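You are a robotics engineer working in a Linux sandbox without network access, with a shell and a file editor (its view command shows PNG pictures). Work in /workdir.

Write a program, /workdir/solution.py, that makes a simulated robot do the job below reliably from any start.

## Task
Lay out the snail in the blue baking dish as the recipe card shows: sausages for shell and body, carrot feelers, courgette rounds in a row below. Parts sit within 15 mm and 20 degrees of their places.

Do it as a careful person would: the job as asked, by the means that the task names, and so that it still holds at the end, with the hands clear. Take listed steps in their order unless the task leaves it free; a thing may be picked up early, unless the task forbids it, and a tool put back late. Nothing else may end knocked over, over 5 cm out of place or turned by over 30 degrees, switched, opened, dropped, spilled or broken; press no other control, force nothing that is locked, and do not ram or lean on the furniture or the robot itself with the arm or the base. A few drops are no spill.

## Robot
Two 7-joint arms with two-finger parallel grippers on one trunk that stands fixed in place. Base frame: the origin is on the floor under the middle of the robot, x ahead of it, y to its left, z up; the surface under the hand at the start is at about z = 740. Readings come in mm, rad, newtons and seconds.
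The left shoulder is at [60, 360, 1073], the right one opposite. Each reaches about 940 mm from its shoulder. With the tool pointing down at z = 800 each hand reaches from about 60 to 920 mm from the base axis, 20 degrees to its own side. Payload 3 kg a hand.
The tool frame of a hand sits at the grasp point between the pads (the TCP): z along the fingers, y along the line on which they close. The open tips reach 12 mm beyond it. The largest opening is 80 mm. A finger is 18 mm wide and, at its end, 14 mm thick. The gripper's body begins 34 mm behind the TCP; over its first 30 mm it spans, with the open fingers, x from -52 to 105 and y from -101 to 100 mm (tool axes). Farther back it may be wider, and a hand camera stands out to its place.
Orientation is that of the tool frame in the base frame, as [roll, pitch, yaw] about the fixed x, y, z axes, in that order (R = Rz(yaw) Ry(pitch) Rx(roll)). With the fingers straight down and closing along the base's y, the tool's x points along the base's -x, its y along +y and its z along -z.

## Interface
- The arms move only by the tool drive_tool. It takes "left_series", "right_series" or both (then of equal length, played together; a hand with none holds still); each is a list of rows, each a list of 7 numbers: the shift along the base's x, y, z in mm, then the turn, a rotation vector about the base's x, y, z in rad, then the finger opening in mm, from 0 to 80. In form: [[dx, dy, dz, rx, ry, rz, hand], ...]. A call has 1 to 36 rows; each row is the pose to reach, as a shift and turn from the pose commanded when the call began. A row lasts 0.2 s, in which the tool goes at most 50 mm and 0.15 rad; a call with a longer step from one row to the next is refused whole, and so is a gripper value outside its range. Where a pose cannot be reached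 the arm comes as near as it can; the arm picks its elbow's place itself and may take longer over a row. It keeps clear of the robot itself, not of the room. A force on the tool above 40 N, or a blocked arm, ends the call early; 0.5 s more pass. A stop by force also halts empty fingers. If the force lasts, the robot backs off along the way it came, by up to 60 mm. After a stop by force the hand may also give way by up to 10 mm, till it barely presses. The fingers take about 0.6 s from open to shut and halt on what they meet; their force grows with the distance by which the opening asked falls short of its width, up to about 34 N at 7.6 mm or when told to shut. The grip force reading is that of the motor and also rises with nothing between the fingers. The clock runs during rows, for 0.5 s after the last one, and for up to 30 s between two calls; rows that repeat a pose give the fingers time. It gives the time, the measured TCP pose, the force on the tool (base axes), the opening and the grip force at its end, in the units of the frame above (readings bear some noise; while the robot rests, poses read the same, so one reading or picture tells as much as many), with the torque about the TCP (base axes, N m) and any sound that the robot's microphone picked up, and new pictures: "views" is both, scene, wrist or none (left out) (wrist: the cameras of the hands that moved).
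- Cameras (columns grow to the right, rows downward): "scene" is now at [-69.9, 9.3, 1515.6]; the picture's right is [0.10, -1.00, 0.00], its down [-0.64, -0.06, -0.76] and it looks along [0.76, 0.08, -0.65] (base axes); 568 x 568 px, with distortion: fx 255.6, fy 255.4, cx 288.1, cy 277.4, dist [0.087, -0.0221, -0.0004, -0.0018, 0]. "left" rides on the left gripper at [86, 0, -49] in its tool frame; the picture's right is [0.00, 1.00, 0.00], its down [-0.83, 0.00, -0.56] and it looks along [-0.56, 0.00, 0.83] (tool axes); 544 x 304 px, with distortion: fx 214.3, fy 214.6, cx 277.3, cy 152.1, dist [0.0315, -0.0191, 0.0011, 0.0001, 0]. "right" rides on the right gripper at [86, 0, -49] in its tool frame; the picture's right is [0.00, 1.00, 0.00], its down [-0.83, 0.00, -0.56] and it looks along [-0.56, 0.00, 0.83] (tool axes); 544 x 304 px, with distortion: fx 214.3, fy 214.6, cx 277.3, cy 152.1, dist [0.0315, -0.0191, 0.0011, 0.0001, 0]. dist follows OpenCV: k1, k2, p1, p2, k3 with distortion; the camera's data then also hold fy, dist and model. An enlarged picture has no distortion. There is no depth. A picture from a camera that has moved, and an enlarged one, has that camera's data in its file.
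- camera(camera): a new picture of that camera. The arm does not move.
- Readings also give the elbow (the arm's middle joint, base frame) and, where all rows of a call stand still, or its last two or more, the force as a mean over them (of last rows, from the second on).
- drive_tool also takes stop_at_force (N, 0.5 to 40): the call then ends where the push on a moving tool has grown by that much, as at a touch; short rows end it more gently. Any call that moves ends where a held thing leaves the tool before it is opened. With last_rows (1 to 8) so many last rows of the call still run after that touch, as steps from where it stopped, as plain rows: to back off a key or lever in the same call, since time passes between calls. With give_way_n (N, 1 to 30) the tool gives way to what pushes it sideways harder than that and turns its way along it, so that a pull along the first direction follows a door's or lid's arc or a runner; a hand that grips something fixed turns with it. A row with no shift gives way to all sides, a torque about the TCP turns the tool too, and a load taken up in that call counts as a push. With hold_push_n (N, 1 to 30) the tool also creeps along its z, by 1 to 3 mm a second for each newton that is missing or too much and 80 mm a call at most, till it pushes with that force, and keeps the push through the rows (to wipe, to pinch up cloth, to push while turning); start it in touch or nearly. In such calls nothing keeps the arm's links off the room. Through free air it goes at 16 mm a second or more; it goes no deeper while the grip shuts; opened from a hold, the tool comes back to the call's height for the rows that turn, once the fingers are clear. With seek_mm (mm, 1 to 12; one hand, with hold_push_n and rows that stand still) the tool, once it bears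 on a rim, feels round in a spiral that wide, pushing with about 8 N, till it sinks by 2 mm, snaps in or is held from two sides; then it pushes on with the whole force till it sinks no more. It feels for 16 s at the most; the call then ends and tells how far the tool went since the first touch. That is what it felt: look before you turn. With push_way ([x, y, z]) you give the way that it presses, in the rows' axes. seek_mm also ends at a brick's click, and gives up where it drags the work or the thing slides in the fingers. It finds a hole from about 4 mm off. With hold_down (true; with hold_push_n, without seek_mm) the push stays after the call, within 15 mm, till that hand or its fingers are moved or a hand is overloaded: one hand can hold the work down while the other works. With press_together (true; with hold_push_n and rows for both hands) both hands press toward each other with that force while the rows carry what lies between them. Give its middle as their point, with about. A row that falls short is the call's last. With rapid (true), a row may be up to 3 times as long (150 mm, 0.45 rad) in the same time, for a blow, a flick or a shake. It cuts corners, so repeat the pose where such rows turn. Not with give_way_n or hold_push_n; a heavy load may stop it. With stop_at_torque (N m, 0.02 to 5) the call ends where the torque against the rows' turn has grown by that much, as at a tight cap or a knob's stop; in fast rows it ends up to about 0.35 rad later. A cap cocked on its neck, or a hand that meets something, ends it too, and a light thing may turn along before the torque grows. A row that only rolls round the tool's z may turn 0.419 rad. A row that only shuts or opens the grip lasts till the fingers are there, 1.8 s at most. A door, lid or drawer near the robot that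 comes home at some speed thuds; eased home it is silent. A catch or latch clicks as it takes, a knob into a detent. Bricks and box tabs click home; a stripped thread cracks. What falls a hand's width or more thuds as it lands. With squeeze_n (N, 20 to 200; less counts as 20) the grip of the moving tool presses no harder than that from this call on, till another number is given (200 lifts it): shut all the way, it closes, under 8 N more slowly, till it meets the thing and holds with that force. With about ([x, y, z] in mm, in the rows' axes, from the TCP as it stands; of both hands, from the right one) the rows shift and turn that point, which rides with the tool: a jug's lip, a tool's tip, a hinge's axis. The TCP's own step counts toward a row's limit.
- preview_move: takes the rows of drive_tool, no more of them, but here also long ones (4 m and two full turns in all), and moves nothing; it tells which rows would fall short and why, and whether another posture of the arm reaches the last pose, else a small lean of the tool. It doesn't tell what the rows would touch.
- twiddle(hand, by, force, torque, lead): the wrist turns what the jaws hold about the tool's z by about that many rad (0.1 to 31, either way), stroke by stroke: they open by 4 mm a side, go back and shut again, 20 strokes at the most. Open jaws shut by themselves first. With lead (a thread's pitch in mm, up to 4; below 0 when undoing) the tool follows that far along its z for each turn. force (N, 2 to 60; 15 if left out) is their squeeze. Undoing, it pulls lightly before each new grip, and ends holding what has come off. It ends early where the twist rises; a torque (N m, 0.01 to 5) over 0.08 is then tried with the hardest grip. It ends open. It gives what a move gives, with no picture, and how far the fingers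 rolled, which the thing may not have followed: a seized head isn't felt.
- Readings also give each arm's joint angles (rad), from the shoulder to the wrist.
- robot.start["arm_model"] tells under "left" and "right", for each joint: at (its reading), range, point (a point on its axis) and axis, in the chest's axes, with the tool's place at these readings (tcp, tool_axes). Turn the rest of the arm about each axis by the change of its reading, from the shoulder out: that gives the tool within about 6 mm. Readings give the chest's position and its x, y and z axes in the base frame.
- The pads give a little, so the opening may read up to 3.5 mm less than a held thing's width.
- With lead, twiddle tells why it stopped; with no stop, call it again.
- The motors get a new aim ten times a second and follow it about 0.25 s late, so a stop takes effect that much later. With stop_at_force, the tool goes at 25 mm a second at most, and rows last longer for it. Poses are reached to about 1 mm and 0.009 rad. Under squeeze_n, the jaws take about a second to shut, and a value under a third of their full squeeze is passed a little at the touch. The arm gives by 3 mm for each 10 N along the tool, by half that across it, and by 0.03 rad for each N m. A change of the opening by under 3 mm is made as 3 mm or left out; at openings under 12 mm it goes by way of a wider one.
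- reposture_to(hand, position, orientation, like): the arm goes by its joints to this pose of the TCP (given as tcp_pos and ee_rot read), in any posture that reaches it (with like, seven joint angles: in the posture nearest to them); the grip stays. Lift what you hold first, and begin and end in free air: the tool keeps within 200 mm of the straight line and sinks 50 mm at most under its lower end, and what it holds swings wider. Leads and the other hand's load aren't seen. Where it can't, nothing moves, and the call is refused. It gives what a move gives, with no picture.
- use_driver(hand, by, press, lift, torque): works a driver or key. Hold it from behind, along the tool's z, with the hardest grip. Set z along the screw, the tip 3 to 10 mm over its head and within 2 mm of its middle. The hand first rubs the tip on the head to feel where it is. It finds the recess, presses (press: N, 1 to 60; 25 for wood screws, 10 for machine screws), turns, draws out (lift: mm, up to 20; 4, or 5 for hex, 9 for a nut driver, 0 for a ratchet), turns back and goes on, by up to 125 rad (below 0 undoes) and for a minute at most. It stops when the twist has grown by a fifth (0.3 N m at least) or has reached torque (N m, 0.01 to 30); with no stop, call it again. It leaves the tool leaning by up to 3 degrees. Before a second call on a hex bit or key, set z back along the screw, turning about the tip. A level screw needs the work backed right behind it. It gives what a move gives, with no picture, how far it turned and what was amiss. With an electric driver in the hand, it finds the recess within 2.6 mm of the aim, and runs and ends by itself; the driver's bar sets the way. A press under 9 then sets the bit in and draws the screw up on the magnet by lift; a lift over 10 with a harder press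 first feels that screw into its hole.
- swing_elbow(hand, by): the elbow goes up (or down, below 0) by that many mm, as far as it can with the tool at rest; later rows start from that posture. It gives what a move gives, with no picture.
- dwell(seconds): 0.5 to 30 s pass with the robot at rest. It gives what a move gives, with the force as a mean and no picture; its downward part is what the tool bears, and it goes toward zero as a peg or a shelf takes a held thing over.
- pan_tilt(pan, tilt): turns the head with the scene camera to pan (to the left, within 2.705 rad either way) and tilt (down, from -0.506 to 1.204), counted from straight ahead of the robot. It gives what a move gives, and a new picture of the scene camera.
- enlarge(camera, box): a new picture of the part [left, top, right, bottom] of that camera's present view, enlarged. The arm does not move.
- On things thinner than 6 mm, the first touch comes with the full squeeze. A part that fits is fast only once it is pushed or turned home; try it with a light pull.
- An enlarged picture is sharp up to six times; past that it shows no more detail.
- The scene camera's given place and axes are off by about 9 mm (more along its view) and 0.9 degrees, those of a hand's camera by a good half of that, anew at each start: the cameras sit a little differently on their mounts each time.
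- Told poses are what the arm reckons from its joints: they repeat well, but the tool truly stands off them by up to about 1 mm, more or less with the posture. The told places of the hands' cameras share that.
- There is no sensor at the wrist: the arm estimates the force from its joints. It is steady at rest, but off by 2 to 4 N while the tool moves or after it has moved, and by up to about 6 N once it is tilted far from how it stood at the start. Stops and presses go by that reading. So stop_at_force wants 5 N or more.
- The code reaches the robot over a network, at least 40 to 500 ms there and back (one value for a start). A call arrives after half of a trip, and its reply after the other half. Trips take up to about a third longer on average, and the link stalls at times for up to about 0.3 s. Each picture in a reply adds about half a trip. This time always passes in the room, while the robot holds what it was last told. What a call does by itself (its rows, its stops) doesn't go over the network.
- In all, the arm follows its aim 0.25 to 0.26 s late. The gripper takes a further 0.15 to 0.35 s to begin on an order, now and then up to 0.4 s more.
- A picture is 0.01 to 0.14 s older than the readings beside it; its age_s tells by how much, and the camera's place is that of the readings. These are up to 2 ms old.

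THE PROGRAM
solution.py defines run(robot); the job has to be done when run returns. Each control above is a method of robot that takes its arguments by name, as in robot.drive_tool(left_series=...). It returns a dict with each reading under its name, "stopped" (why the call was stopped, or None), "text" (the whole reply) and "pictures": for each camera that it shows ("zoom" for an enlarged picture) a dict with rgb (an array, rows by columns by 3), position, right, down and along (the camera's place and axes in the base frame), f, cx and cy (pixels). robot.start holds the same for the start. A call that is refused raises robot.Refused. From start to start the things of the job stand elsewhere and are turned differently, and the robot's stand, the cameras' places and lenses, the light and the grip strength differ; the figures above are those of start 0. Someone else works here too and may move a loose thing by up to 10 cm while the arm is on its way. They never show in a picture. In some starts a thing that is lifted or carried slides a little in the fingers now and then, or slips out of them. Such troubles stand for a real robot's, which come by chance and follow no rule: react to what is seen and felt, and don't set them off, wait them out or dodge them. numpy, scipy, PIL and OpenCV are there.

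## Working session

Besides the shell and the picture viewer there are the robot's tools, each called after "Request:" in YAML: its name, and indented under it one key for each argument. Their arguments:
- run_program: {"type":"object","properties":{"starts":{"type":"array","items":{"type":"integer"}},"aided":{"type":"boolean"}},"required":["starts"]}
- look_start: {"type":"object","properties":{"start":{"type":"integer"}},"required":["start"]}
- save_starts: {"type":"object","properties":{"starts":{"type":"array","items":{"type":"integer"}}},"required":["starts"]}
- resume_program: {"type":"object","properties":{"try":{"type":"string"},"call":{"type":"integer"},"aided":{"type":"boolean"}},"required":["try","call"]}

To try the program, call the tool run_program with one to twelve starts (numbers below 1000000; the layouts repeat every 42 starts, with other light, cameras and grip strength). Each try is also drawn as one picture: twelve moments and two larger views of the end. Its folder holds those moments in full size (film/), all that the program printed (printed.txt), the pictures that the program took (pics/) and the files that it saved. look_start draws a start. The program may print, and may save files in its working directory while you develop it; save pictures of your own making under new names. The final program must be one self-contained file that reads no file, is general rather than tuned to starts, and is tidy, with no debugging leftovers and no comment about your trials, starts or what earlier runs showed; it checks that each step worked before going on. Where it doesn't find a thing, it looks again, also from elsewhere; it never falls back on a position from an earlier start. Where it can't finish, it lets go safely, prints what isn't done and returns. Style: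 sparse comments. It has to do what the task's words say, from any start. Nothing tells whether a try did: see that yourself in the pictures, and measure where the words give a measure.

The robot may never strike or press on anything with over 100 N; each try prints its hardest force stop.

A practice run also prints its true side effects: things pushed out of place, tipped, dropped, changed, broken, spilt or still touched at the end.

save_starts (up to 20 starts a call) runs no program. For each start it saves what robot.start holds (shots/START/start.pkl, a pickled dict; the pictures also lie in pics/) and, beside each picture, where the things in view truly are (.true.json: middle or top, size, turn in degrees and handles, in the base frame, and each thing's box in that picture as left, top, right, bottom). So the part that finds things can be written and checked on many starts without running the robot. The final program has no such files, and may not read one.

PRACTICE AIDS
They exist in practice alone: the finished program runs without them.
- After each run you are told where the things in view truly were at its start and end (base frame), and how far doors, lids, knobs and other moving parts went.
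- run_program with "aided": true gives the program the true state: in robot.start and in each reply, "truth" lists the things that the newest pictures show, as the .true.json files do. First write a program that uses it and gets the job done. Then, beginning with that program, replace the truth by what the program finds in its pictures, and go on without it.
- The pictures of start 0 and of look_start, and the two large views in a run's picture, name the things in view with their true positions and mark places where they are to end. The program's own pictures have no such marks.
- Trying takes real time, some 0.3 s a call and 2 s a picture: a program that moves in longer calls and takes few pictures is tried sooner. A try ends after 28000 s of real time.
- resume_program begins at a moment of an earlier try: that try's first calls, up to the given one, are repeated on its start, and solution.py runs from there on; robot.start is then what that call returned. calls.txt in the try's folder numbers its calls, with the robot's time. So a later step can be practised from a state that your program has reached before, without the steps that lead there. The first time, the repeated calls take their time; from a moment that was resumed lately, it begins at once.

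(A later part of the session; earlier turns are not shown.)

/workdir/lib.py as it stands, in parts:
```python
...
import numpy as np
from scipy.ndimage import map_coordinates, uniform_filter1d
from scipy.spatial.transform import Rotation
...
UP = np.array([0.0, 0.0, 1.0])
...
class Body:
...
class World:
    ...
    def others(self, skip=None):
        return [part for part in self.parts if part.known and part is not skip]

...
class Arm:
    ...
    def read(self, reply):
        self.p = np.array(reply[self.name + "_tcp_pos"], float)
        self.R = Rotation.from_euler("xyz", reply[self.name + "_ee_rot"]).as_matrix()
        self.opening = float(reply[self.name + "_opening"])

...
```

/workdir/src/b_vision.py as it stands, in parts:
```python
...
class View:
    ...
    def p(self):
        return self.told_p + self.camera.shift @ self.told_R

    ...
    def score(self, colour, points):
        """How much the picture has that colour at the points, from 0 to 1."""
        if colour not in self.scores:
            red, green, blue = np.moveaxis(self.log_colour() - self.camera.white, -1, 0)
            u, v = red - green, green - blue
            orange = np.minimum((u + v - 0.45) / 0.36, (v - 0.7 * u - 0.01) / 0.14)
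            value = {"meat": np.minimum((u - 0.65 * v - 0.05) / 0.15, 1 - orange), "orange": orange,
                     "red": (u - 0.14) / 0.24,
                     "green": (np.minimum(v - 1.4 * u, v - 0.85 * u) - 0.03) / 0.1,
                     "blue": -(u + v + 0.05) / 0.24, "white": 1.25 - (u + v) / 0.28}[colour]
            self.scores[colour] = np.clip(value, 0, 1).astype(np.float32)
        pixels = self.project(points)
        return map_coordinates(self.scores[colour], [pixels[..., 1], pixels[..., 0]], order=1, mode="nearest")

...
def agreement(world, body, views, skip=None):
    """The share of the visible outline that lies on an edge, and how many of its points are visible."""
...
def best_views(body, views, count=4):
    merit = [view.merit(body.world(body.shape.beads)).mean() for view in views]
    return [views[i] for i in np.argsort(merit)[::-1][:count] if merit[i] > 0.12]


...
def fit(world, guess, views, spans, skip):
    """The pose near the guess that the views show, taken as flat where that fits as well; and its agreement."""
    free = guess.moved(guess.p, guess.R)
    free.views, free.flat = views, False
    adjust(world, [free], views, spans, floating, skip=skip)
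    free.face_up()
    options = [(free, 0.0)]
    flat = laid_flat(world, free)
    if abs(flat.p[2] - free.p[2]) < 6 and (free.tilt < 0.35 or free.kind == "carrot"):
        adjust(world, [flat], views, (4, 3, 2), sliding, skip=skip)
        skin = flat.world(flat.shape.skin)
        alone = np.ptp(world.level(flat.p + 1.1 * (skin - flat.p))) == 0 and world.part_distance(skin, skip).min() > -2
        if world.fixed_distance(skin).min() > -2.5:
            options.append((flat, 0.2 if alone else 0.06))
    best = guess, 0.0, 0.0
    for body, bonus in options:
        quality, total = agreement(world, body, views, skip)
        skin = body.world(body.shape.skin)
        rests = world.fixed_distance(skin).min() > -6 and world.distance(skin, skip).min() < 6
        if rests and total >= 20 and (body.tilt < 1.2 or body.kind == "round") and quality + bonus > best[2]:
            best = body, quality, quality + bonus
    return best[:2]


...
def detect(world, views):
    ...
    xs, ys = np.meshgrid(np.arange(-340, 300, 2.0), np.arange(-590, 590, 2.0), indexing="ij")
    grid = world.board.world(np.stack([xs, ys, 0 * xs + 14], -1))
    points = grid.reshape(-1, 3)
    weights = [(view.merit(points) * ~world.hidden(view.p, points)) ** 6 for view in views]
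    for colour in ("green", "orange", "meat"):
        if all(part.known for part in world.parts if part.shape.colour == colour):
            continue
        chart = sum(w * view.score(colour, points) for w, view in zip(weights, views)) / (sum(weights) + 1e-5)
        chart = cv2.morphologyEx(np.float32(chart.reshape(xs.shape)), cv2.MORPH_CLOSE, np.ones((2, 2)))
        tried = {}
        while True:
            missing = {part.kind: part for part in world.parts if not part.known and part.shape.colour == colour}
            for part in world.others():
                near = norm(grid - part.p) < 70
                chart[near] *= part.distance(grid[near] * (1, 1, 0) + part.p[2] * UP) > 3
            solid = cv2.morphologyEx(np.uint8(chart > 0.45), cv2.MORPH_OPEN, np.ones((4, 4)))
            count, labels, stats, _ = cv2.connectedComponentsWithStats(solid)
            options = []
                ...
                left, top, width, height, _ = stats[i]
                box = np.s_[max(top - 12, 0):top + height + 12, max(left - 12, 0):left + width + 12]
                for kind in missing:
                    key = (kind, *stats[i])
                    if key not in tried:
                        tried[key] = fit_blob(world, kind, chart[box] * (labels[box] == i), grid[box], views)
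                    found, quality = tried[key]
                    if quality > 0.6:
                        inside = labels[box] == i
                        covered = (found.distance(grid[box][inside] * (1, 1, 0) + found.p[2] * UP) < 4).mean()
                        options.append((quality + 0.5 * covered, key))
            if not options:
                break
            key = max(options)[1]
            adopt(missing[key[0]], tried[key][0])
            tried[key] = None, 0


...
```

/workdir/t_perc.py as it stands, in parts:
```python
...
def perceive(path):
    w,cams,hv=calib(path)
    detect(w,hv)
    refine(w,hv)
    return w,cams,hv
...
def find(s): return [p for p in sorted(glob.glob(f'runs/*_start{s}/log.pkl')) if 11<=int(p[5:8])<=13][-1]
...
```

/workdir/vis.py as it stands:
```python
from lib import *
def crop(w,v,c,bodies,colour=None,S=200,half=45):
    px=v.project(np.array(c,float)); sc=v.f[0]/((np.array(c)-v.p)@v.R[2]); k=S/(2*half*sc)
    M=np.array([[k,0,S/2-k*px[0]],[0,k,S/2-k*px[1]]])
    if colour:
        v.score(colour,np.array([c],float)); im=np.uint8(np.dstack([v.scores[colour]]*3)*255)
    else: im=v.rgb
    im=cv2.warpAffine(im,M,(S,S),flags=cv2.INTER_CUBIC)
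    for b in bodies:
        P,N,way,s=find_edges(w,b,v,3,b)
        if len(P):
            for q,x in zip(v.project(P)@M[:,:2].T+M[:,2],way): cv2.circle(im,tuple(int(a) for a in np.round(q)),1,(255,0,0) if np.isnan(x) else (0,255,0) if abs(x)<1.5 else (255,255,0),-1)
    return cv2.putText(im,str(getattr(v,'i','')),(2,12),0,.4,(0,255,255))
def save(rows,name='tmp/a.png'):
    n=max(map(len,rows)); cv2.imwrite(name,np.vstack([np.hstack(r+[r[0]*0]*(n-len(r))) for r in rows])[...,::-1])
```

Request:
run_program:
  starts: [0,2,3,4,5,6,8,9]

```text
start 0: the program ran to its end; ended at 78 s after 21 calls; force stops 0; side effects: none; picture: runs/012_start0/film.png
truly, at the start (base frame, mm): tight curled sausage middle [489.0, 475.0, 753.0], turned 84.0 degrees; horseshoe sausage middle [740.0, 325.0, 761.0], turned 0.0 degrees; short curved sausage middle [467.0, 315.0, 753.0], turned 172.0 degrees; short curved sausage middle [795.0, 480.0, 761.0], turned 120.0 degrees; long curved sausage middle [720.0, 453.0, 761.0], turned -104.0 degrees; long curved sausage middle [554.0, 397.0, 761.0], turned 28.0 degrees; straight sausage middle [549.0, -256.0, 761.0], turned -130.0 degrees; straight sausage middle [740.0, -322.0, 761.0], turned 0.0 degrees; carrot stick middle [698.0, -373.0, 754.0], turned 127.0 degrees; carrot stick middle [837.0, -218.0, 758.0], turned 41.0 degrees; courgette round middle [773.0, -173.0, 759.0], turned -42.0 degrees; courgette round middle [634.0, -295.0, 759.0], turned 100.0 degrees; courgette round middle [678.0, -170.0, 759.0], turned 95.0 degrees; courgette round middle [828.0, -332.0, 759.0], turned 49.0 degrees; courgette round middle [605.0, -175.0, 759.0], turned 110.0 degrees; courgette round middle [603.0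, -372.0, 754.0], turned -147.0 degrees
truly, at the end (base frame, mm): tight curled sausage middle [489.0, 475.0, 753.0], turned 84.0 degrees; horseshoe sausage middle [740.0, 325.0, 761.0], turned 0.0 degrees; short curved sausage middle [467.0, 315.0, 753.0], turned 172.0 degrees; short curved sausage middle [795.0, 480.0, 761.0], turned 120.0 degrees; long curved sausage middle [720.0, 453.0, 761.0], turned -104.0 degrees; long curved sausage middle [554.0, 397.0, 761.0], turned 28.0 degrees; straight sausage middle [549.0, -256.0, 761.0], turned -130.0 degrees; straight sausage middle [740.0, -322.0, 761.0], turned 0.0 degrees; carrot stick middle [698.0, -373.0, 754.0], turned 127.0 degrees; carrot stick middle [837.0, -218.0, 758.0], turned 41.0 degrees; courgette round middle [773.0, -173.0, 759.0], turned -42.0 degrees; courgette round middle [634.0, -295.0, 759.0], turned 100.0 degrees; courgette round middle [678.0, -170.0, 759.0], turned 95.0 degrees; courgette round middle [828.0, -332.0, 759.0], turned 49.0 degrees; courgette round middle [605.0, -175.0, 759.0], turned 110.0 degrees; courgette round middle [603.0, -372.0, 754.0], turned -147.0 degrees

start 2: the program ran to its end; ended at 67 s after 21 calls; force stops 0; side effects: none; picture: runs/012_start2/film.png
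truly, at the start (base frame, mm): tight curled sausage middle [472.0, 236.0, 749.0], turned -47.0 degrees; horseshoe sausage middle [708.0, 317.0, 761.0], turned -4.0 degrees; short curved sausage middle [628.0, 498.0, 761.0], turned -125.0 degrees; short curved sausage middle [807.0, 458.0, 761.0], turned 24.0 degrees; long curved sausage middle [714.0, 418.0, 761.0], turned -112.0 degrees; long curved sausage middle [449.0, 329.0, 749.0], turned 98.0 degrees; straight sausage middle [572.0, -304.0, 761.0], turned -168.0 degrees; straight sausage middle [716.0, -375.0, 757.0], turned 129.0 degrees; carrot stick middle [800.0, -172.0, 758.0], turned -90.0 degrees; carrot stick middle [830.0, -337.0, 758.0], turned 8.0 degrees; courgette round middle [757.0, -277.0, 759.0], turned -104.0 degrees; courgette round middle [856.0, -206.0, 753.0], turned 147.0 degrees; courgette round middle [848.0, -294.0, 755.0], turned -91.0 degrees; courgette round middle [698.0, -261.0, 759.0], turned 120.0 degrees; courgette round middle [622.0, -162.0, 759.0], turned 22.0 degrees; courgette round middle [605.0, -247.0, 759.0], turned 160.0 degrees
truly, at the end (base frame, mm): tight curled sausage middle [472.0, 236.0, 749.0], turned -47.0 degrees; horseshoe sausage middle [708.0, 317.0, 761.0], turned -4.0 degrees; short curved sausage middle [628.0, 498.0, 761.0], turned -125.0 degrees; short curved sausage middle [807.0, 458.0, 761.0], turned 24.0 degrees; long curved sausage middle [714.0, 418.0, 761.0], turned -112.0 degrees; long curved sausage middle [449.0, 329.0, 749.0], turned 98.0 degrees; straight sausage middle [572.0, -304.0, 761.0], turned -168.0 degrees; straight sausage middle [716.0, -375.0, 757.0], turned 129.0 degrees; carrot stick middle [800.0, -172.0, 758.0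], turned -90.0 degrees; carrot stick middle [830.0, -337.0, 758.0], turned 8.0 degrees; courgette round middle [757.0, -277.0, 759.0], turned -104.0 degrees; courgette round middle [856.0, -206.0, 753.0], turned 147.0 degrees; courgette round middle [848.0, -294.0, 755.0], turned -91.0 degrees; courgette round middle [698.0, -261.0, 759.0], turned 120.0 degrees; courgette round middle [622.0, -162.0, 759.0], turned 22.0 degrees; courgette round middle [605.0, -247.0, 759.0], turned 160.0 degrees

start 3: the program ran to its end; ended at 76 s after 21 calls; force stops 0; side effects: none; picture: runs/012_start3/film.png
truly, at the start (base frame, mm): tight curled sausage middle [625.0, 376.0, 761.0], turned -155.0 degrees; horseshoe sausage middle [757.0, 353.0, 761.0], turned 178.0 degrees; short curved sausage middle [593.0, 476.0, 761.0], turned -3.0 degrees; short curved sausage middle [805.0, 549.0, 761.0], turned -167.0 degrees; long curved sausage middle [750.0, 464.0, 761.0], turned -165.0 degrees; long curved sausage middle [488.0, 419.0, 755.0], turned -93.0 degrees; straight sausage middle [516.0, -242.0, 761.0], turned -161.0 degrees; straight sausage middle [755.0, -307.0, 761.0], turned -56.0 degrees; carrot stick middle [853.0, -175.0, 753.0], turned -116.0 degrees; carrot stick middle [704.0, -122.0, 758.0], turned -143.0 degrees; courgette round middle [766.0, -131.0, 759.0], turned -153.0 degrees; courgette round middle [735.0, -197.0, 759.0], turned -40.0 degrees; courgette round middle [852.0, -243.0, 754.0], turned -99.0 degrees; courgette round middle [662.0, -286.0, 759.0], turned 155.0 degrees; courgette round middle [473.0, -149.0, 747.0], turned 35.0 degrees; courgette round middle [477.0, -65.0, 747.0], turned -100.0 degrees
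truly, at the end (base frame, mm): tight curled sausage middle [625.0, 376.0, 761.0], turned -155.0 degrees; horseshoe sausage middle [757.0, 353.0, 761.0], turned 178.0 degrees; short curved sausage middle [593.0, 476.0, 761.0], turned -3.0 degrees; short curved sausage middle [805.0, 549.0, 761.0], turned -167.0 degrees; long curved sausage middle [750.0, 464.0, 761.0], turned -165.0 degrees; long curved sausage middle [488.0, 419.0, 755.0], turned -93.0 degrees; straight sausage middle [516.0, -242.0, 761.0], turned -161.0 degrees; straight sausage middle [755.0, -307.0, 761.0], turned -56.0 degrees; carrot stick middle [853.0, -175.0, 753.0], turned -116.0 degrees; carrot stick middle [704.0, -122.0, 758.0], turned -143.0 degrees; courgette round middle [766.0, -131.0, 759.0], turned -153.0 degrees; courgette round middle [735.0, -197.0, 759.0], turned -40.0 degrees; courgette round middle [852.0, -243.0, 754.0], turned -99.0 degrees; courgette round middle [662.0, -286.0, 759.0], turned 155.0 degrees; courgette round middle [473.0, -149.0, 747.0], turned 35.0 degrees; courgette round middle [477.0, -65.0, 747.0], turned -100.0 degrees

start 4: the program ran to its end; ended at 71 s after 21 calls; force stops 0; side effects: none; picture: runs/012_start4/film.png
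truly, at the start (base frame, mm): tight curled sausage middle [567.0, 501.0, 761.0], turned 75.0 degrees; horseshoe sausage middle [790.0, 425.0, 761.0], turned 0.0 degrees; short curved sausage middle [665.0, 435.0, 761.0], turned -32.0 degrees; short curved sausage middle [775.0, 597.0, 761.0], turned 84.0 degrees; long curved sausage middle [800.0, 502.0, 761.0], turned 0.0 degrees; long curved sausage middle [668.0, 583.0, 761.0], turned -178.0 degrees; straight sausage middle [504.0, -128.0, 749.0], turned -109.0 degrees; straight sausage middle [807.0, -254.0, 761.0], turned -149.0 degrees; carrot stick middle [911.0, -231.0, 746.0], turned 77.0 degrees; carrot stick middle [886.0, -122.0, 758.0], turned -109.0 degrees; courgette round middle [819.0, -80.0, 759.0], turned -20.0 degrees; courgette round middle [822.0, -171.0, 759.0], turned -148.0 degrees; courgette round middle [720.0, -75.0, 759.0], turned 10.0 degrees; courgette round middle [709.0, -256.0, 759.0], turned 94.0 degrees; courgette round middle [655.0, -75.0, 759.0], turned 110.0 degrees; courgette round middle [664.0, -134.0, 759.0], turned -18.0 degrees
truly, at the end (base frame, mm): tight curled sausage middle [567.0, 501.0, 761.0], turned 75.0 degrees; horseshoe sausage middle [790.0, 425.0, 761.0], turned 0.0 degrees; short curved sausage middle [665.0, 435.0, 761.0], turned -32.0 degrees; short curved sausage middle [775.0, 597.0, 761.0], turned 84.0 degrees; long curved sausage middle [800.0, 502.0, 761.0], turned 0.0 degrees; long curved sausage middle [668.0, 583.0, 761.0], turned -178.0 degrees; straight sausage middle [504.0, -128.0, 749.0], turned -109.0 degrees; straight sausage middle [807.0, -254.0, 761.0], turned -149.0 degrees; carrot stick middle [911.0, -231.0, 746.0], turned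 77.0 degrees; carrot stick middle [886.0, -122.0, 758.0], turned -109.0 degrees; courgette round middle [819.0, -80.0, 759.0], turned -20.0 degrees; courgette round middle [822.0, -171.0, 759.0], turned -148.0 degrees; courgette round middle [720.0, -75.0, 759.0], turned 10.0 degrees; courgette round middle [709.0, -256.0, 759.0], turned 94.0 degrees; courgette round middle [655.0, -75.0, 759.0], turned 110.0 degrees; courgette round middle [664.0, -134.0, 759.0], turned -18.0 degrees

start 5: the program ran to its end; ended at 70 s after 21 calls; force stops 0; side effects: none; picture: runs/012_start5/film.png
truly, at the start (base frame, mm): tight curled sausage middle [508.0, 505.0, 761.0], turned 94.0 degrees; horseshoe sausage middle [740.0, 375.0, 761.0], turned 0.0 degrees; short curved sausage middle [472.0, 319.0, 753.0], turned -164.0 degrees; short curved sausage middle [673.0, 445.0, 761.0], turned 3.0 degrees; long curved sausage middle [835.0, 398.0, 761.0], turned 106.0 degrees; long curved sausage middle [587.0, 562.0, 754.0], turned 5.0 degrees; straight sausage middle [541.0, -165.0, 761.0], turned -88.0 degrees; straight sausage middle [740.0, -272.0, 761.0], turned 0.0 degrees; carrot stick middle [794.0, -333.0, 746.0], turned -158.0 degrees; carrot stick middle [856.0, -277.0, 754.0], turned 151.0 degrees; courgette round middle [672.0, -322.0, 754.0], turned -75.0 degrees; courgette round middle [824.0, -193.0, 759.0], turned -111.0 degrees; courgette round middle [670.0, -125.0, 759.0], turned 10.0 degrees; courgette round middle [700.0, -227.0, 759.0], turned -105.0 degrees; courgette round middle [588.0, -104.0, 759.0], turned -178.0 degrees; courgette round middle [454.0, -144.0, 747.0], turned 9.0 degrees
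truly, at the end (base frame, mm): tight curled sausage middle [508.0, 505.0, 761.0], turned 94.0 degrees; horseshoe sausage middle [740.0, 375.0, 761.0], turned 0.0 degrees; short curved sausage middle [472.0, 319.0, 753.0], turned -164.0 degrees; short curved sausage middle [673.0, 445.0, 761.0], turned 3.0 degrees; long curved sausage middle [835.0, 398.0, 761.0], turned 106.0 degrees; long curved sausage middle [587.0, 562.0, 754.0], turned 5.0 degrees; straight sausage middle [541.0, -165.0, 761.0], turned -88.0 degrees; straight sausage middle [740.0, -272.0, 761.0], turned 0.0 degrees; carrot stick middle [794.0, -333.0, 746.0], turned -158.0 degrees; carrot stick middle [856.0, -277.0, 754.0], turned 151.0 degrees; courgette round middle [672.0, -322.0, 754.0], turned -75.0 degrees; courgette round middle [824.0, -193.0, 759.0], turned -111.0 degrees; courgette round middle [670.0, -125.0, 759.0], turned 10.0 degrees; courgette round middle [700.0, -227.0, 759.0], turned -105.0 degrees; courgette round middle [588.0, -104.0, 759.0], turned -178.0 degrees; courgette round middle [454.0, -144.0, 747.0], turned 9.0 degrees

start 6: the program ran to its end; ended at 67 s after 21 calls; force stops 0; side effects: none; picture: runs/012_start6/film.png
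truly, at the start (base frame, mm): tight curled sausage middle [481.0, 199.0, 754.0], turned 171.0 degrees; horseshoe sausage middle [799.0, 225.0, 761.0], turned 9.0 degrees; short curved sausage middle [465.0, 138.0, 749.0], turned -114.0 degrees; short curved sausage middle [710.0, 362.0, 761.0], turned 26.0 degrees; long curved sausage middle [750.0, 302.0, 761.0], turned 0.0 degrees; long curved sausage middle [533.0, 300.0, 761.0], turned 154.0 degrees; straight sausage middle [556.0, -443.0, 761.0], turned 50.0 degrees; straight sausage middle [798.0, -426.0, 761.0], turned 147.0 degrees; carrot stick middle [800.0, -272.0, 758.0], turned -90.0 degrees; carrot stick middle [833.0, -353.0, 758.0], turned 58.0 degrees; courgette round middle [637.0, -370.0, 759.0], turned -44.0 degrees; courgette round middle [735.0, -347.0, 759.0], turned -40.0 degrees; courgette round middle [659.0, -264.0, 759.0], turned 44.0 degrees; courgette round middle [654.0, -468.0, 755.0], turned -1.0 degrees; courgette round middle [488.0, -184.0, 754.0], turned 159.0 degrees; courgette round middle [472.0, -245.0, 747.0], turned 66.0 degrees
truly, at the end (base frame, mm): tight curled sausage middle [481.0, 199.0, 754.0], turned 171.0 degrees; horseshoe sausage middle [799.0, 225.0, 761.0], turned 9.0 degrees; short curved sausage middle [465.0, 138.0, 749.0], turned -114.0 degrees; short curved sausage middle [710.0, 362.0, 761.0], turned 26.0 degrees; long curved sausage middle [750.0, 302.0, 761.0], turned 0.0 degrees; long curved sausage middle [533.0, 300.0, 761.0], turned 154.0 degrees; straight sausage middle [556.0, -443.0, 761.0], turned 50.0 degrees; straight sausage middle [798.0, -426.0, 761.0], turned 147.0 degrees; carrot stick middle [800.0, -272.0, 758.0], turned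 -90.0 degrees; carrot stick middle [833.0, -353.0, 758.0], turned 58.0 degrees; courgette round middle [637.0, -370.0, 759.0], turned -44.0 degrees; courgette round middle [735.0, -347.0, 759.0], turned -40.0 degrees; courgette round middle [659.0, -264.0, 759.0], turned 44.0 degrees; courgette round middle [654.0, -468.0, 755.0], turned -1.0 degrees; courgette round middle [488.0, -184.0, 754.0], turned 159.0 degrees; courgette round middle [472.0, -245.0, 747.0], turned 66.0 degrees

start 8: the program ran to its end; ended at 75 s after 21 calls; force stops 0; side effects: none; picture: runs/012_start8/film.png
truly, at the start (base frame, mm): tight curled sausage middle [534.0, 450.0, 761.0], turned -135.0 degrees; horseshoe sausage middle [737.0, 477.0, 761.0], turned -77.0 degrees; short curved sausage middle [446.0, 327.0, 749.0], turned -161.0 degrees; short curved sausage middle [633.0, 522.0, 761.0], turned 25.0 degrees; long curved sausage middle [853.0, 516.0, 757.0], turned 107.0 degrees; long curved sausage middle [614.0, 616.0, 754.0], turned -4.0 degrees; straight sausage middle [533.0, -202.0, 761.0], turned 91.0 degrees; straight sausage middle [714.0, -234.0, 761.0], turned 110.0 degrees; carrot stick middle [810.0, -144.0, 758.0], turned -35.0 degrees; carrot stick middle [837.0, -68.0, 758.0], turned -113.0 degrees; courgette round middle [650.0, -209.0, 759.0], turned -62.0 degrees; courgette round middle [793.0, -248.0, 759.0], turned -42.0 degrees; courgette round middle [737.0, -148.0, 759.0], turned -19.0 degrees; courgette round middle [730.0, -60.0, 759.0], turned -33.0 degrees; courgette round middle [459.0, -3.0, 747.0], turned -93.0 degrees; courgette round middle [465.0, -85.0, 747.0], turned 7.0 degrees
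truly, at the end (base frame, mm): tight curled sausage middle [534.0, 450.0, 761.0], turned -135.0 degrees; horseshoe sausage middle [737.0, 477.0, 761.0], turned -77.0 degrees; short curved sausage middle [446.0, 327.0, 749.0], turned -161.0 degrees; short curved sausage middle [633.0, 522.0, 761.0], turned 25.0 degrees; long curved sausage middle [853.0, 516.0, 757.0], turned 107.0 degrees; long curved sausage middle [614.0, 616.0, 754.0], turned -4.0 degrees; straight sausage middle [533.0, -202.0, 761.0], turned 91.0 degrees; straight sausage middle [714.0, -234.0, 761.0], turned 110.0 degrees; carrot stick middle [810.0, -144.0, 758.0], turned -35.0 degrees; carrot stick middle [837.0, -68.0, 758.0], turned -113.0 degrees; courgette round middle [650.0, -209.0, 759.0], turned -62.0 degrees; courgette round middle [793.0, -248.0, 759.0], turned -42.0 degrees; courgette round middle [737.0, -148.0, 759.0], turned -19.0 degrees; courgette round middle [730.0, -60.0, 759.0], turned -33.0 degrees; courgette round middle [459.0, -3.0, 747.0], turned -93.0 degrees; courgette round middle [465.0, -85.0, 747.0], turned 7.0 degrees

start 9: the program ran to its end; ended at 68 s after 21 calls; force stops 0; side effects: none; picture: runs/012_start9/film.png
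truly, at the start (base frame, mm): tight curled sausage middle [464.0, 222.0, 749.0], turned 174.0 degrees; horseshoe sausage middle [740.0, 275.0, 761.0], turned 0.0 degrees; short curved sausage middle [523.0, 322.0, 761.0], turned 66.0 degrees; short curved sausage middle [821.0, 427.0, 761.0], turned -45.0 degrees; long curved sausage middle [698.0, 340.0, 761.0], turned 167.0 degrees; long curved sausage middle [591.0, 463.0, 759.0], turned 101.0 degrees; straight sausage middle [570.0, -403.0, 761.0], turned -45.0 degrees; straight sausage middle [773.0, -404.0, 761.0], turned 115.0 degrees; carrot stick middle [800.0, -222.0, 758.0], turned -90.0 degrees; carrot stick middle [865.0, -379.0, 746.0], turned -115.0 degrees; courgette round middle [852.0, -240.0, 754.0], turned -176.0 degrees; courgette round middle [678.0, -220.0, 759.0], turned 125.0 degrees; courgette round middle [674.0, -294.0, 759.0], turned 175.0 degrees; courgette round middle [849.0, -317.0, 755.0], turned -95.0 degrees; courgette round middle [581.0, -240.0, 759.0], turned -2.0 degrees; courgette round middle [605.0, -297.0, 759.0], turned 160.0 degrees
truly, at the end (base frame, mm): tight curled sausage middle [464.0, 222.0, 749.0], turned 174.0 degrees; horseshoe sausage middle [740.0, 275.0, 761.0], turned 0.0 degrees; short curved sausage middle [523.0, 322.0, 761.0], turned 66.0 degrees; short curved sausage middle [821.0, 427.0, 761.0], turned -45.0 degrees; long curved sausage middle [698.0, 340.0, 761.0], turned 167.0 degrees; long curved sausage middle [591.0, 463.0, 759.0], turned 101.0 degrees; straight sausage middle [570.0, -403.0, 761.0], turned -45.0 degrees; straight sausage middle [773.0, -404.0, 761.0], turned 115.0 degrees; carrot stick middle [800.0, -222.0, 758.0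], turned -90.0 degrees; carrot stick middle [865.0, -379.0, 746.0], turned -115.0 degrees; courgette round middle [852.0, -240.0, 754.0], turned -176.0 degrees; courgette round middle [678.0, -220.0, 759.0], turned 125.0 degrees; courgette round middle [674.0, -294.0, 759.0], turned 175.0 degrees; courgette round middle [849.0, -317.0, 755.0], turned -95.0 degrees; courgette round middle [581.0, -240.0, 759.0], turned -2.0 degrees; courgette round middle [605.0, -297.0, 759.0], turned 160.0 degrees
```

```bash
cd /workdir && sed -i 's/    if abs(flat.p\[2\] - free.p\[2\]) < 6 and (free.tilt < 0.35 or free.kind == "carrot"):/    if abs(flat.p[2] - free.p[2]) < 6:/' src/b_vision.py && cat src/a_geom.py src/b_vision.py src/c_arm.py > lib.py; (OMP_NUM_THREADS=1 python t_perc.py 13 0 2 3 4 > tmp/o1 & OMP_NUM_THREADS=1 python t_perc.py 5 6 8 9 7 > tmp/o2; wait; cat tmp/o1 tmp/o2)
```

```text
13 [670.2 168.6] -0.08 [ 0.5 -1.4] n 17 mean [ 0.3 -0.8  0.  -0.1 -0.2] sd [0.5 0.8 0.2 0.4 0.6] minq 0.72 17s
0 [670.3  69.9] 0.13 [ 0.4 -1. ] n 17 mean [ 0.6  0.3 -0.1  0.1  0.7] sd [0.6 0.7 0.4 0.5 1.4] minq 0.72 19s
2 [670.1  68.6] -0.01 [ 0.4 -1.8] n 17 mean [-0.  -0.9  0.  -0.1  0.1] sd [0.5 0.3 0.3 0.4 1.7] minq 0.77 15s
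3 [670.8 121.1] 0.02 [ 0.2 -1.5] n 17 mean [ 0.8  0.9  0.  -0.   1. ] sd [0.5 0.5 0.4 0.2 2.2] minq 0.75 15s
     short [805.0, 549.0, 761.0] d[-0.2  0.7  0.6] dyaw1 tilt 8/0 q0.89
4 [721.1 169.1] -0.01 [ 0.4 -1.3] n 17 mean [ 1.2 -0.   0.1  0.1  0. ] sd [0.4 0.8 0.2 0.3 0. ] minq 0.78 16s
     short [775.0, 597.0, 761.0] d[ 1.9 -1.6 -0. ] dyaw1 tilt 0/0 q0.78
5 [669.9 120.3] 0.11 [ 0.6 -0.8] n 16 mean [ 0.   0.  -0.1 -0.1  0.4] sd [0.6 0.5 0.6 0.3 0.9] minq 0.71 16s
     round [454.0, -144.0, 747.0] d[ 29.5 109.3   6.3] dyaw0 tilt 23/0 q0.77
6 [670.3 -30.5] -0.02 [ 0.  -1.1] n 17 mean [ 0.1 -0.1  0.  -0.1 -0.2] sd [0.5 0.6 0.2 0.5 0.9] minq 0.8 16s
8 [670.  169.2] -0.11 [ 0.8 -0.7] n 17 mean [ 0.1 -0.2  0.1 -0.1  0.1] sd [0.6 0.4 0.2 0.3 0.3] minq 0.74 17s
9 [670.   20.5] 0.10 [ 0.4 -0.6] n 17 mean [ 0.1  0.7  0.   0.1 -0. ] sd [0.6 0.3 0.3 0.3 0.7] minq 0.73 15s
7 [719.5 168.2] 0.00 [ 0.6 -1.5] n 17 mean [-0.3 -1.1  0.1 -0.3 -0.3] sd [0.8 0.7 0.3 0.4 1. ] minq 0.67 16s
     short [730.0, 561.0, 761.0] d[-0.4 -2.3 -0. ] dyaw-1 tilt 0/0 q0.97
     long [908.0, 494.0, 749.0] d[-2.5 -2.1 -0. ] dyaw-0 tilt 0/0 q0.88
     round [543.0, 108.0, 756.0] d[-0.5 -1.9  1. ] dyaw0 tilt 31/35 q0.90
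```

```bash
cd /workdir && cat > d2.py <<'E'
from t_perc import *
from vis import *
rows=[]
w,cams,hv=perceive(find(5))
b=Body('round',(454,-144,747)); vs=best_views(b,hv); rows.append([crop(w,v,b.p,[]) for v in vs]+[crop(w,v,b.p,[b],'green') for v in vs])
for s in (5,7,0):
    if s!=5: w,cams,hv=perceive(find(s))
    for b in sorted(w.others(),key=lambda p:agreement(w,p,p.views)[0])[:2]:
        print(b.kind,b.p,agreement(w,b,b.views))
        vs=b.views; rows.append([crop(w,v,b.p,[]) for v in vs]+[crop(w,v,b.p,[b],'red' if b.kind=='carrot' else b.shape.colour) for v in vs])
save(rows)
E
python d2.py
```

```text
short [472.1 319.4 754.2] (np.float64(0.7145063456333021), 165)
round [483.5 -34.7 753.3] (np.float64(0.7657070355957646), 123)
round [529.4  34.6 747. ] (np.float64(0.6659626972703688), 125)
round [513.8 -25.  747. ] (np.float64(0.716041117091072), 130)
round [ 458.6 -190.1  747. ] (np.float64(0.7242315159392012), 68)
round [ 604.1 -373.1  752.9] (np.float64(0.7599810121828653), 94)
```

View /workdir/tmp/a.png

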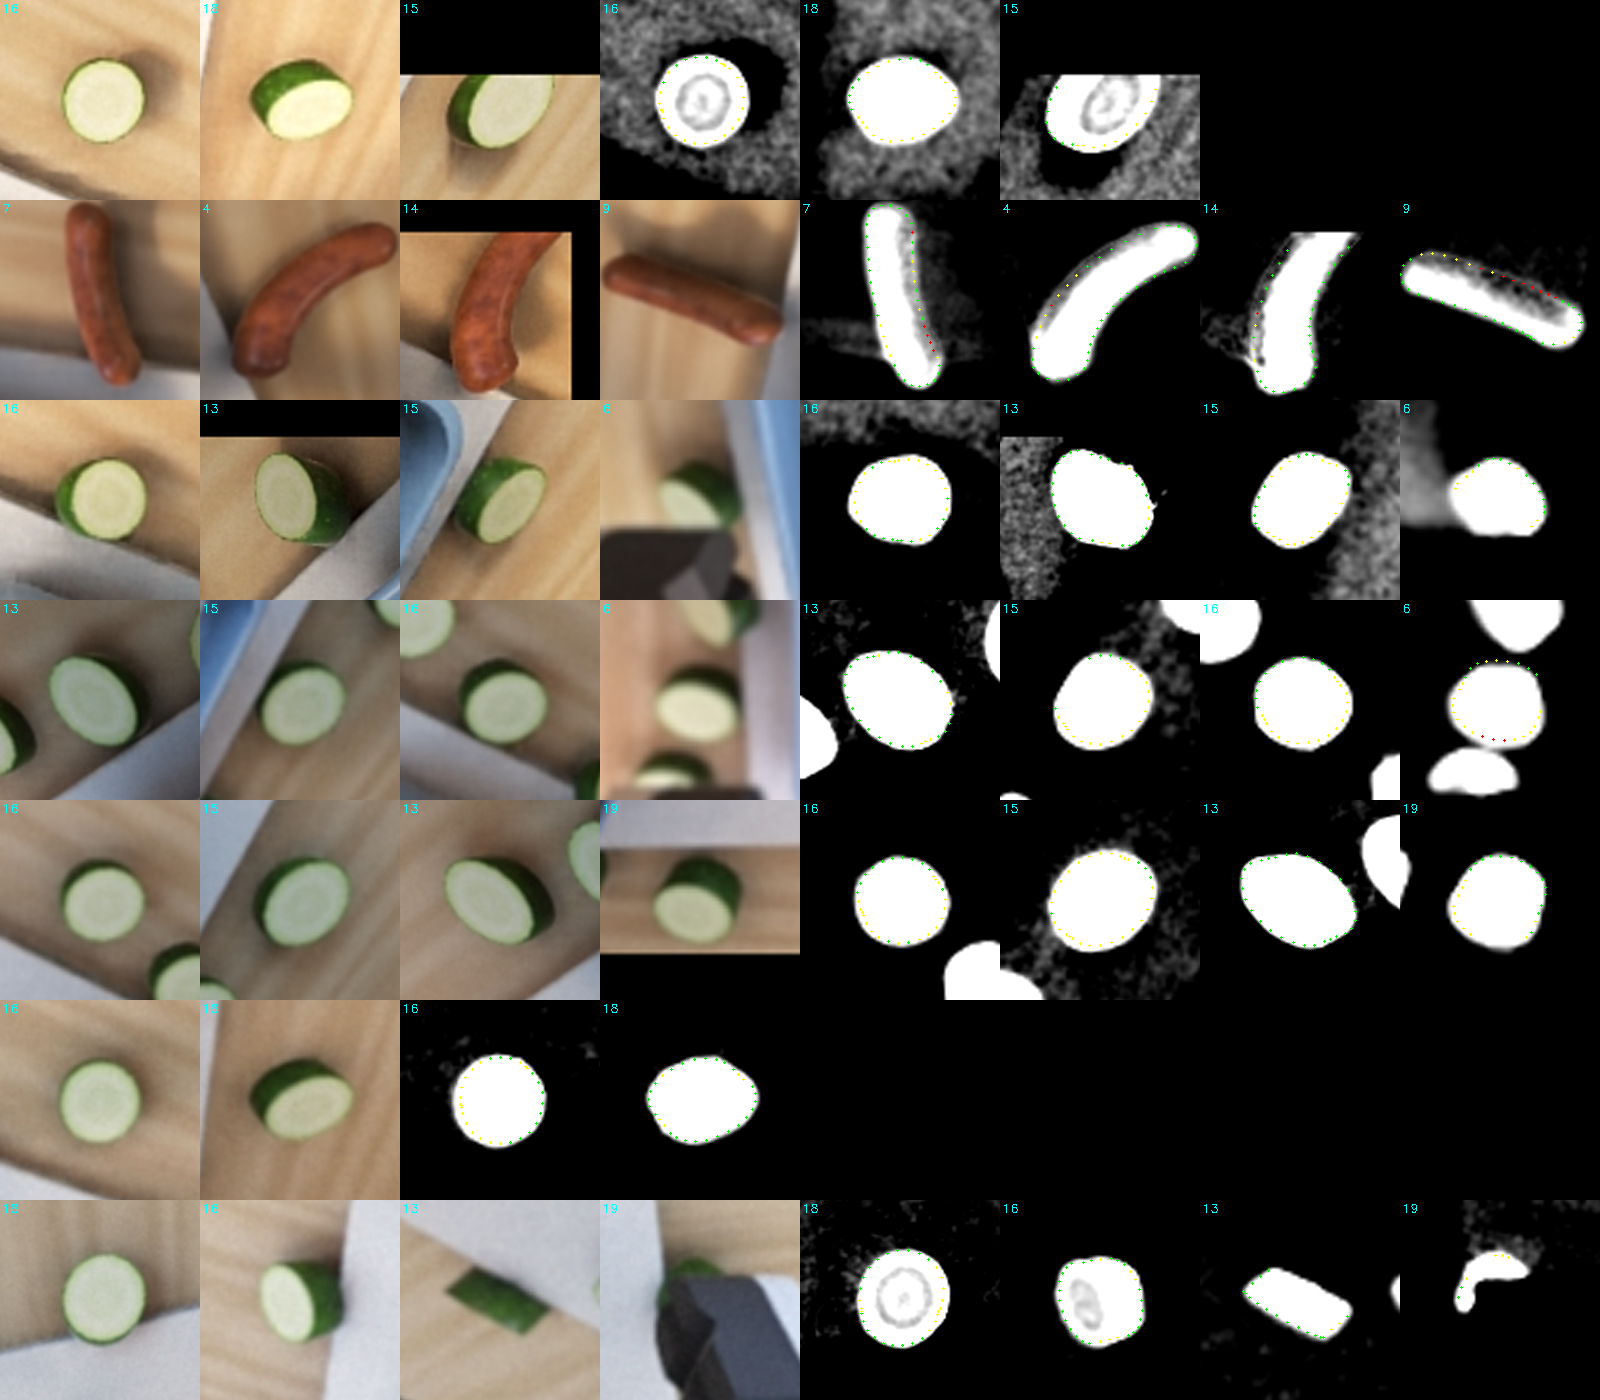

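```bash
cd /workdir && python - <<'E'
s=open('src/b_vision.py').read()
a=s.index('            orange = np.minimum('); b=s.index('            self.scores[colour] = np.clip')
s=s[:a]+'''            greenness = np.minimum(v - 1.4 * u, v - 0.85 * u)
            wood = greenness[(u > 0.06) & (u < 0.3)]
            wood = np.clip(np.percentile(wood, 85), 0.01, 0.09) if len(wood) > 3000 else 0.01
            value = {"meat": (u - 0.65 * v - 0.05) / 0.15, "red": (u - 0.14) / 0.24,
                     "orange": np.minimum((u + v - 0.45) / 0.36, (v - 0.7 * u - 0.01) / 0.14),
                     "green": np.minimum(greenness - wood - 0.02, 0.25 - u) / 0.11,
                     "blue": -(u + v + 0.05) / 0.24, "white": 1.25 - (u + v) / 0.28}[colour]
'''+s[b:]
s=s.replace('''                        inside = labels[box] == i
                        covered = (found.distance(grid[box][inside] * (1, 1, 0) + found.p[2] * UP) < 4).mean()
                        options.append((quality + 0.5 * covered, key))
''','''                        inside = labels[box] == i
                        distance = found.distance(grid[box] * (1, 1, 0) + found.p[2] * UP)
                        if inside[distance < 0].sum() > 0.5 * (distance < 0).sum():
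                            options.append((quality + 0.5 * (distance[inside] < 4).mean(), key))
''')
s=s.replace('''        chart = cv2.morphologyEx(np.float32(chart.reshape(xs.shape)), cv2.MORPH_CLOSE, np.ones((2, 2)))
''','''        chart = np.float32(chart.reshape(xs.shape))
        chart = np.maximum(chart, binary_fill_holes(chart > 0.45) * np.float32(0.8 if colour == "green" else 0))
''')
open('src/b_vision.py','w').write(s)
s=open('src/a_geom.py').read()
s=s.replace("import map_coordinates,","import binary_fill_holes, map_coordinates,")
open('src/a_geom.py','w').write(s)
E
cat src/a_geom.py src/b_vision.py src/c_arm.py > lib.py; (OMP_NUM_THREADS=1 python t_perc.py 13 0 2 3 4 1 > tmp/o1 & OMP_NUM_THREADS=1 python t_perc.py 5 6 8 9 7 12 > tmp/o2; wait; cat tmp/o1 tmp/o2)
```

```text
13 [670.2 168.6] -0.09 [ 0.5 -1.5] n 17 mean [ 0.2 -0.8  0.  -0.1 -0.2] sd [0.5 0.8 0.2 0.4 0.3] minq 0.74 16s
0 [670.4  69.9] 0.13 [ 0.4 -1. ] n 17 mean [ 0.5  0.4 -0.1  0.   0.6] sd [0.6 0.5 0.3 0.5 1.5] minq 0.79 15s
2 [670.1  68.6] -0.01 [ 0.4 -1.8] n 17 mean [-0.1 -0.9  0.  -0.1 -0.2] sd [0.5 0.3 0.3 0.4 1.1] minq 0.77 14s
3 [670.8 121.1] 0.02 [ 0.2 -1.5] n 17 mean [ 0.7  0.9  0.  -0.1  0.9] sd [0.5 0.5 0.4 0.2 1.9] minq 0.75 14s
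     short [805.0, 549.0, 761.0] d[-0.2  0.9  0.6] dyaw0 tilt 7/0 q0.98
4 [721.2 169. ] -0.02 [ 0.4 -1.2] n 17 mean [ 1.2 -0.   0.1  0.1  0. ] sd [0.4 0.7 0.2 0.2 0. ] minq 0.83 14s
     short [775.0, 597.0, 761.0] d[ 1.9 -1.1 -0. ] dyaw0 tilt 0/0 q0.98
1 [718.6 120.1] 0.10 [ 0.2 -1. ] n 17 mean [-0.9  0.8  0.  -0.1  0. ] sd [0.5 0.9 0.5 0.3 0.5] minq 0.82 14s
     straight [790.0, -272.0, 761.0] d[-1.6  1.6 -0. ] dyaw-0 tilt 0/0 q0.96
5 [669.9 120.2] 0.11 [ 0.6 -0.8] n 17 mean [-0.   0.  -0.1 -0.1  0.3] sd [0.5 0.4 0.5 0.3 0.8] minq 0.78 14s
6 [670.3 -30.5] -0.02 [ 0.  -1.1] n 17 mean [ 0.1 -0.1  0.  -0.1 -0.2] sd [0.5 0.6 0.2 0.4 0.8] minq 0.81 14s
8 [670.  169.2] -0.11 [ 0.8 -0.7] n 17 mean [ 0.1 -0.1  0.1 -0.1  0.1] sd [0.6 0.4 0.2 0.3 0.3] minq 0.79 15s
9 [670.   20.6] 0.08 [ 0.4 -0.7] n 17 mean [ 0.   0.7 -0.1  0.   0. ] sd [0.6 0.2 0.3 0.3 0.5] minq 0.73 15s
7 [719.5 168.2] 0.01 [ 0.6 -1.5] n 17 mean [-0.3 -1.1  0.1 -0.3 -0.2] sd [0.7 0.7 0.3 0.4 0.7] minq 0.71 15s
     short [730.0, 561.0, 761.0] d[-0.4 -2.2 -0. ] dyaw-1 tilt 0/0 q0.99
     long [908.0, 494.0, 749.0] d[-2.4 -1.9 -0. ] dyaw-0 tilt 0/0 q0.90
12 [670.9 -30.1] 0.06 [ 0.4 -1.9] n 17 mean [ 1.  -0.3  0.   0.   0.1] sd [0.5 0.4 0.2 0.3 0.2] minq 0.8 15s
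     round [851.0, -282.0, 754.0] d[ 2.2 -0.7 -0.6] dyaw0 tilt 28/27 q0.94
```

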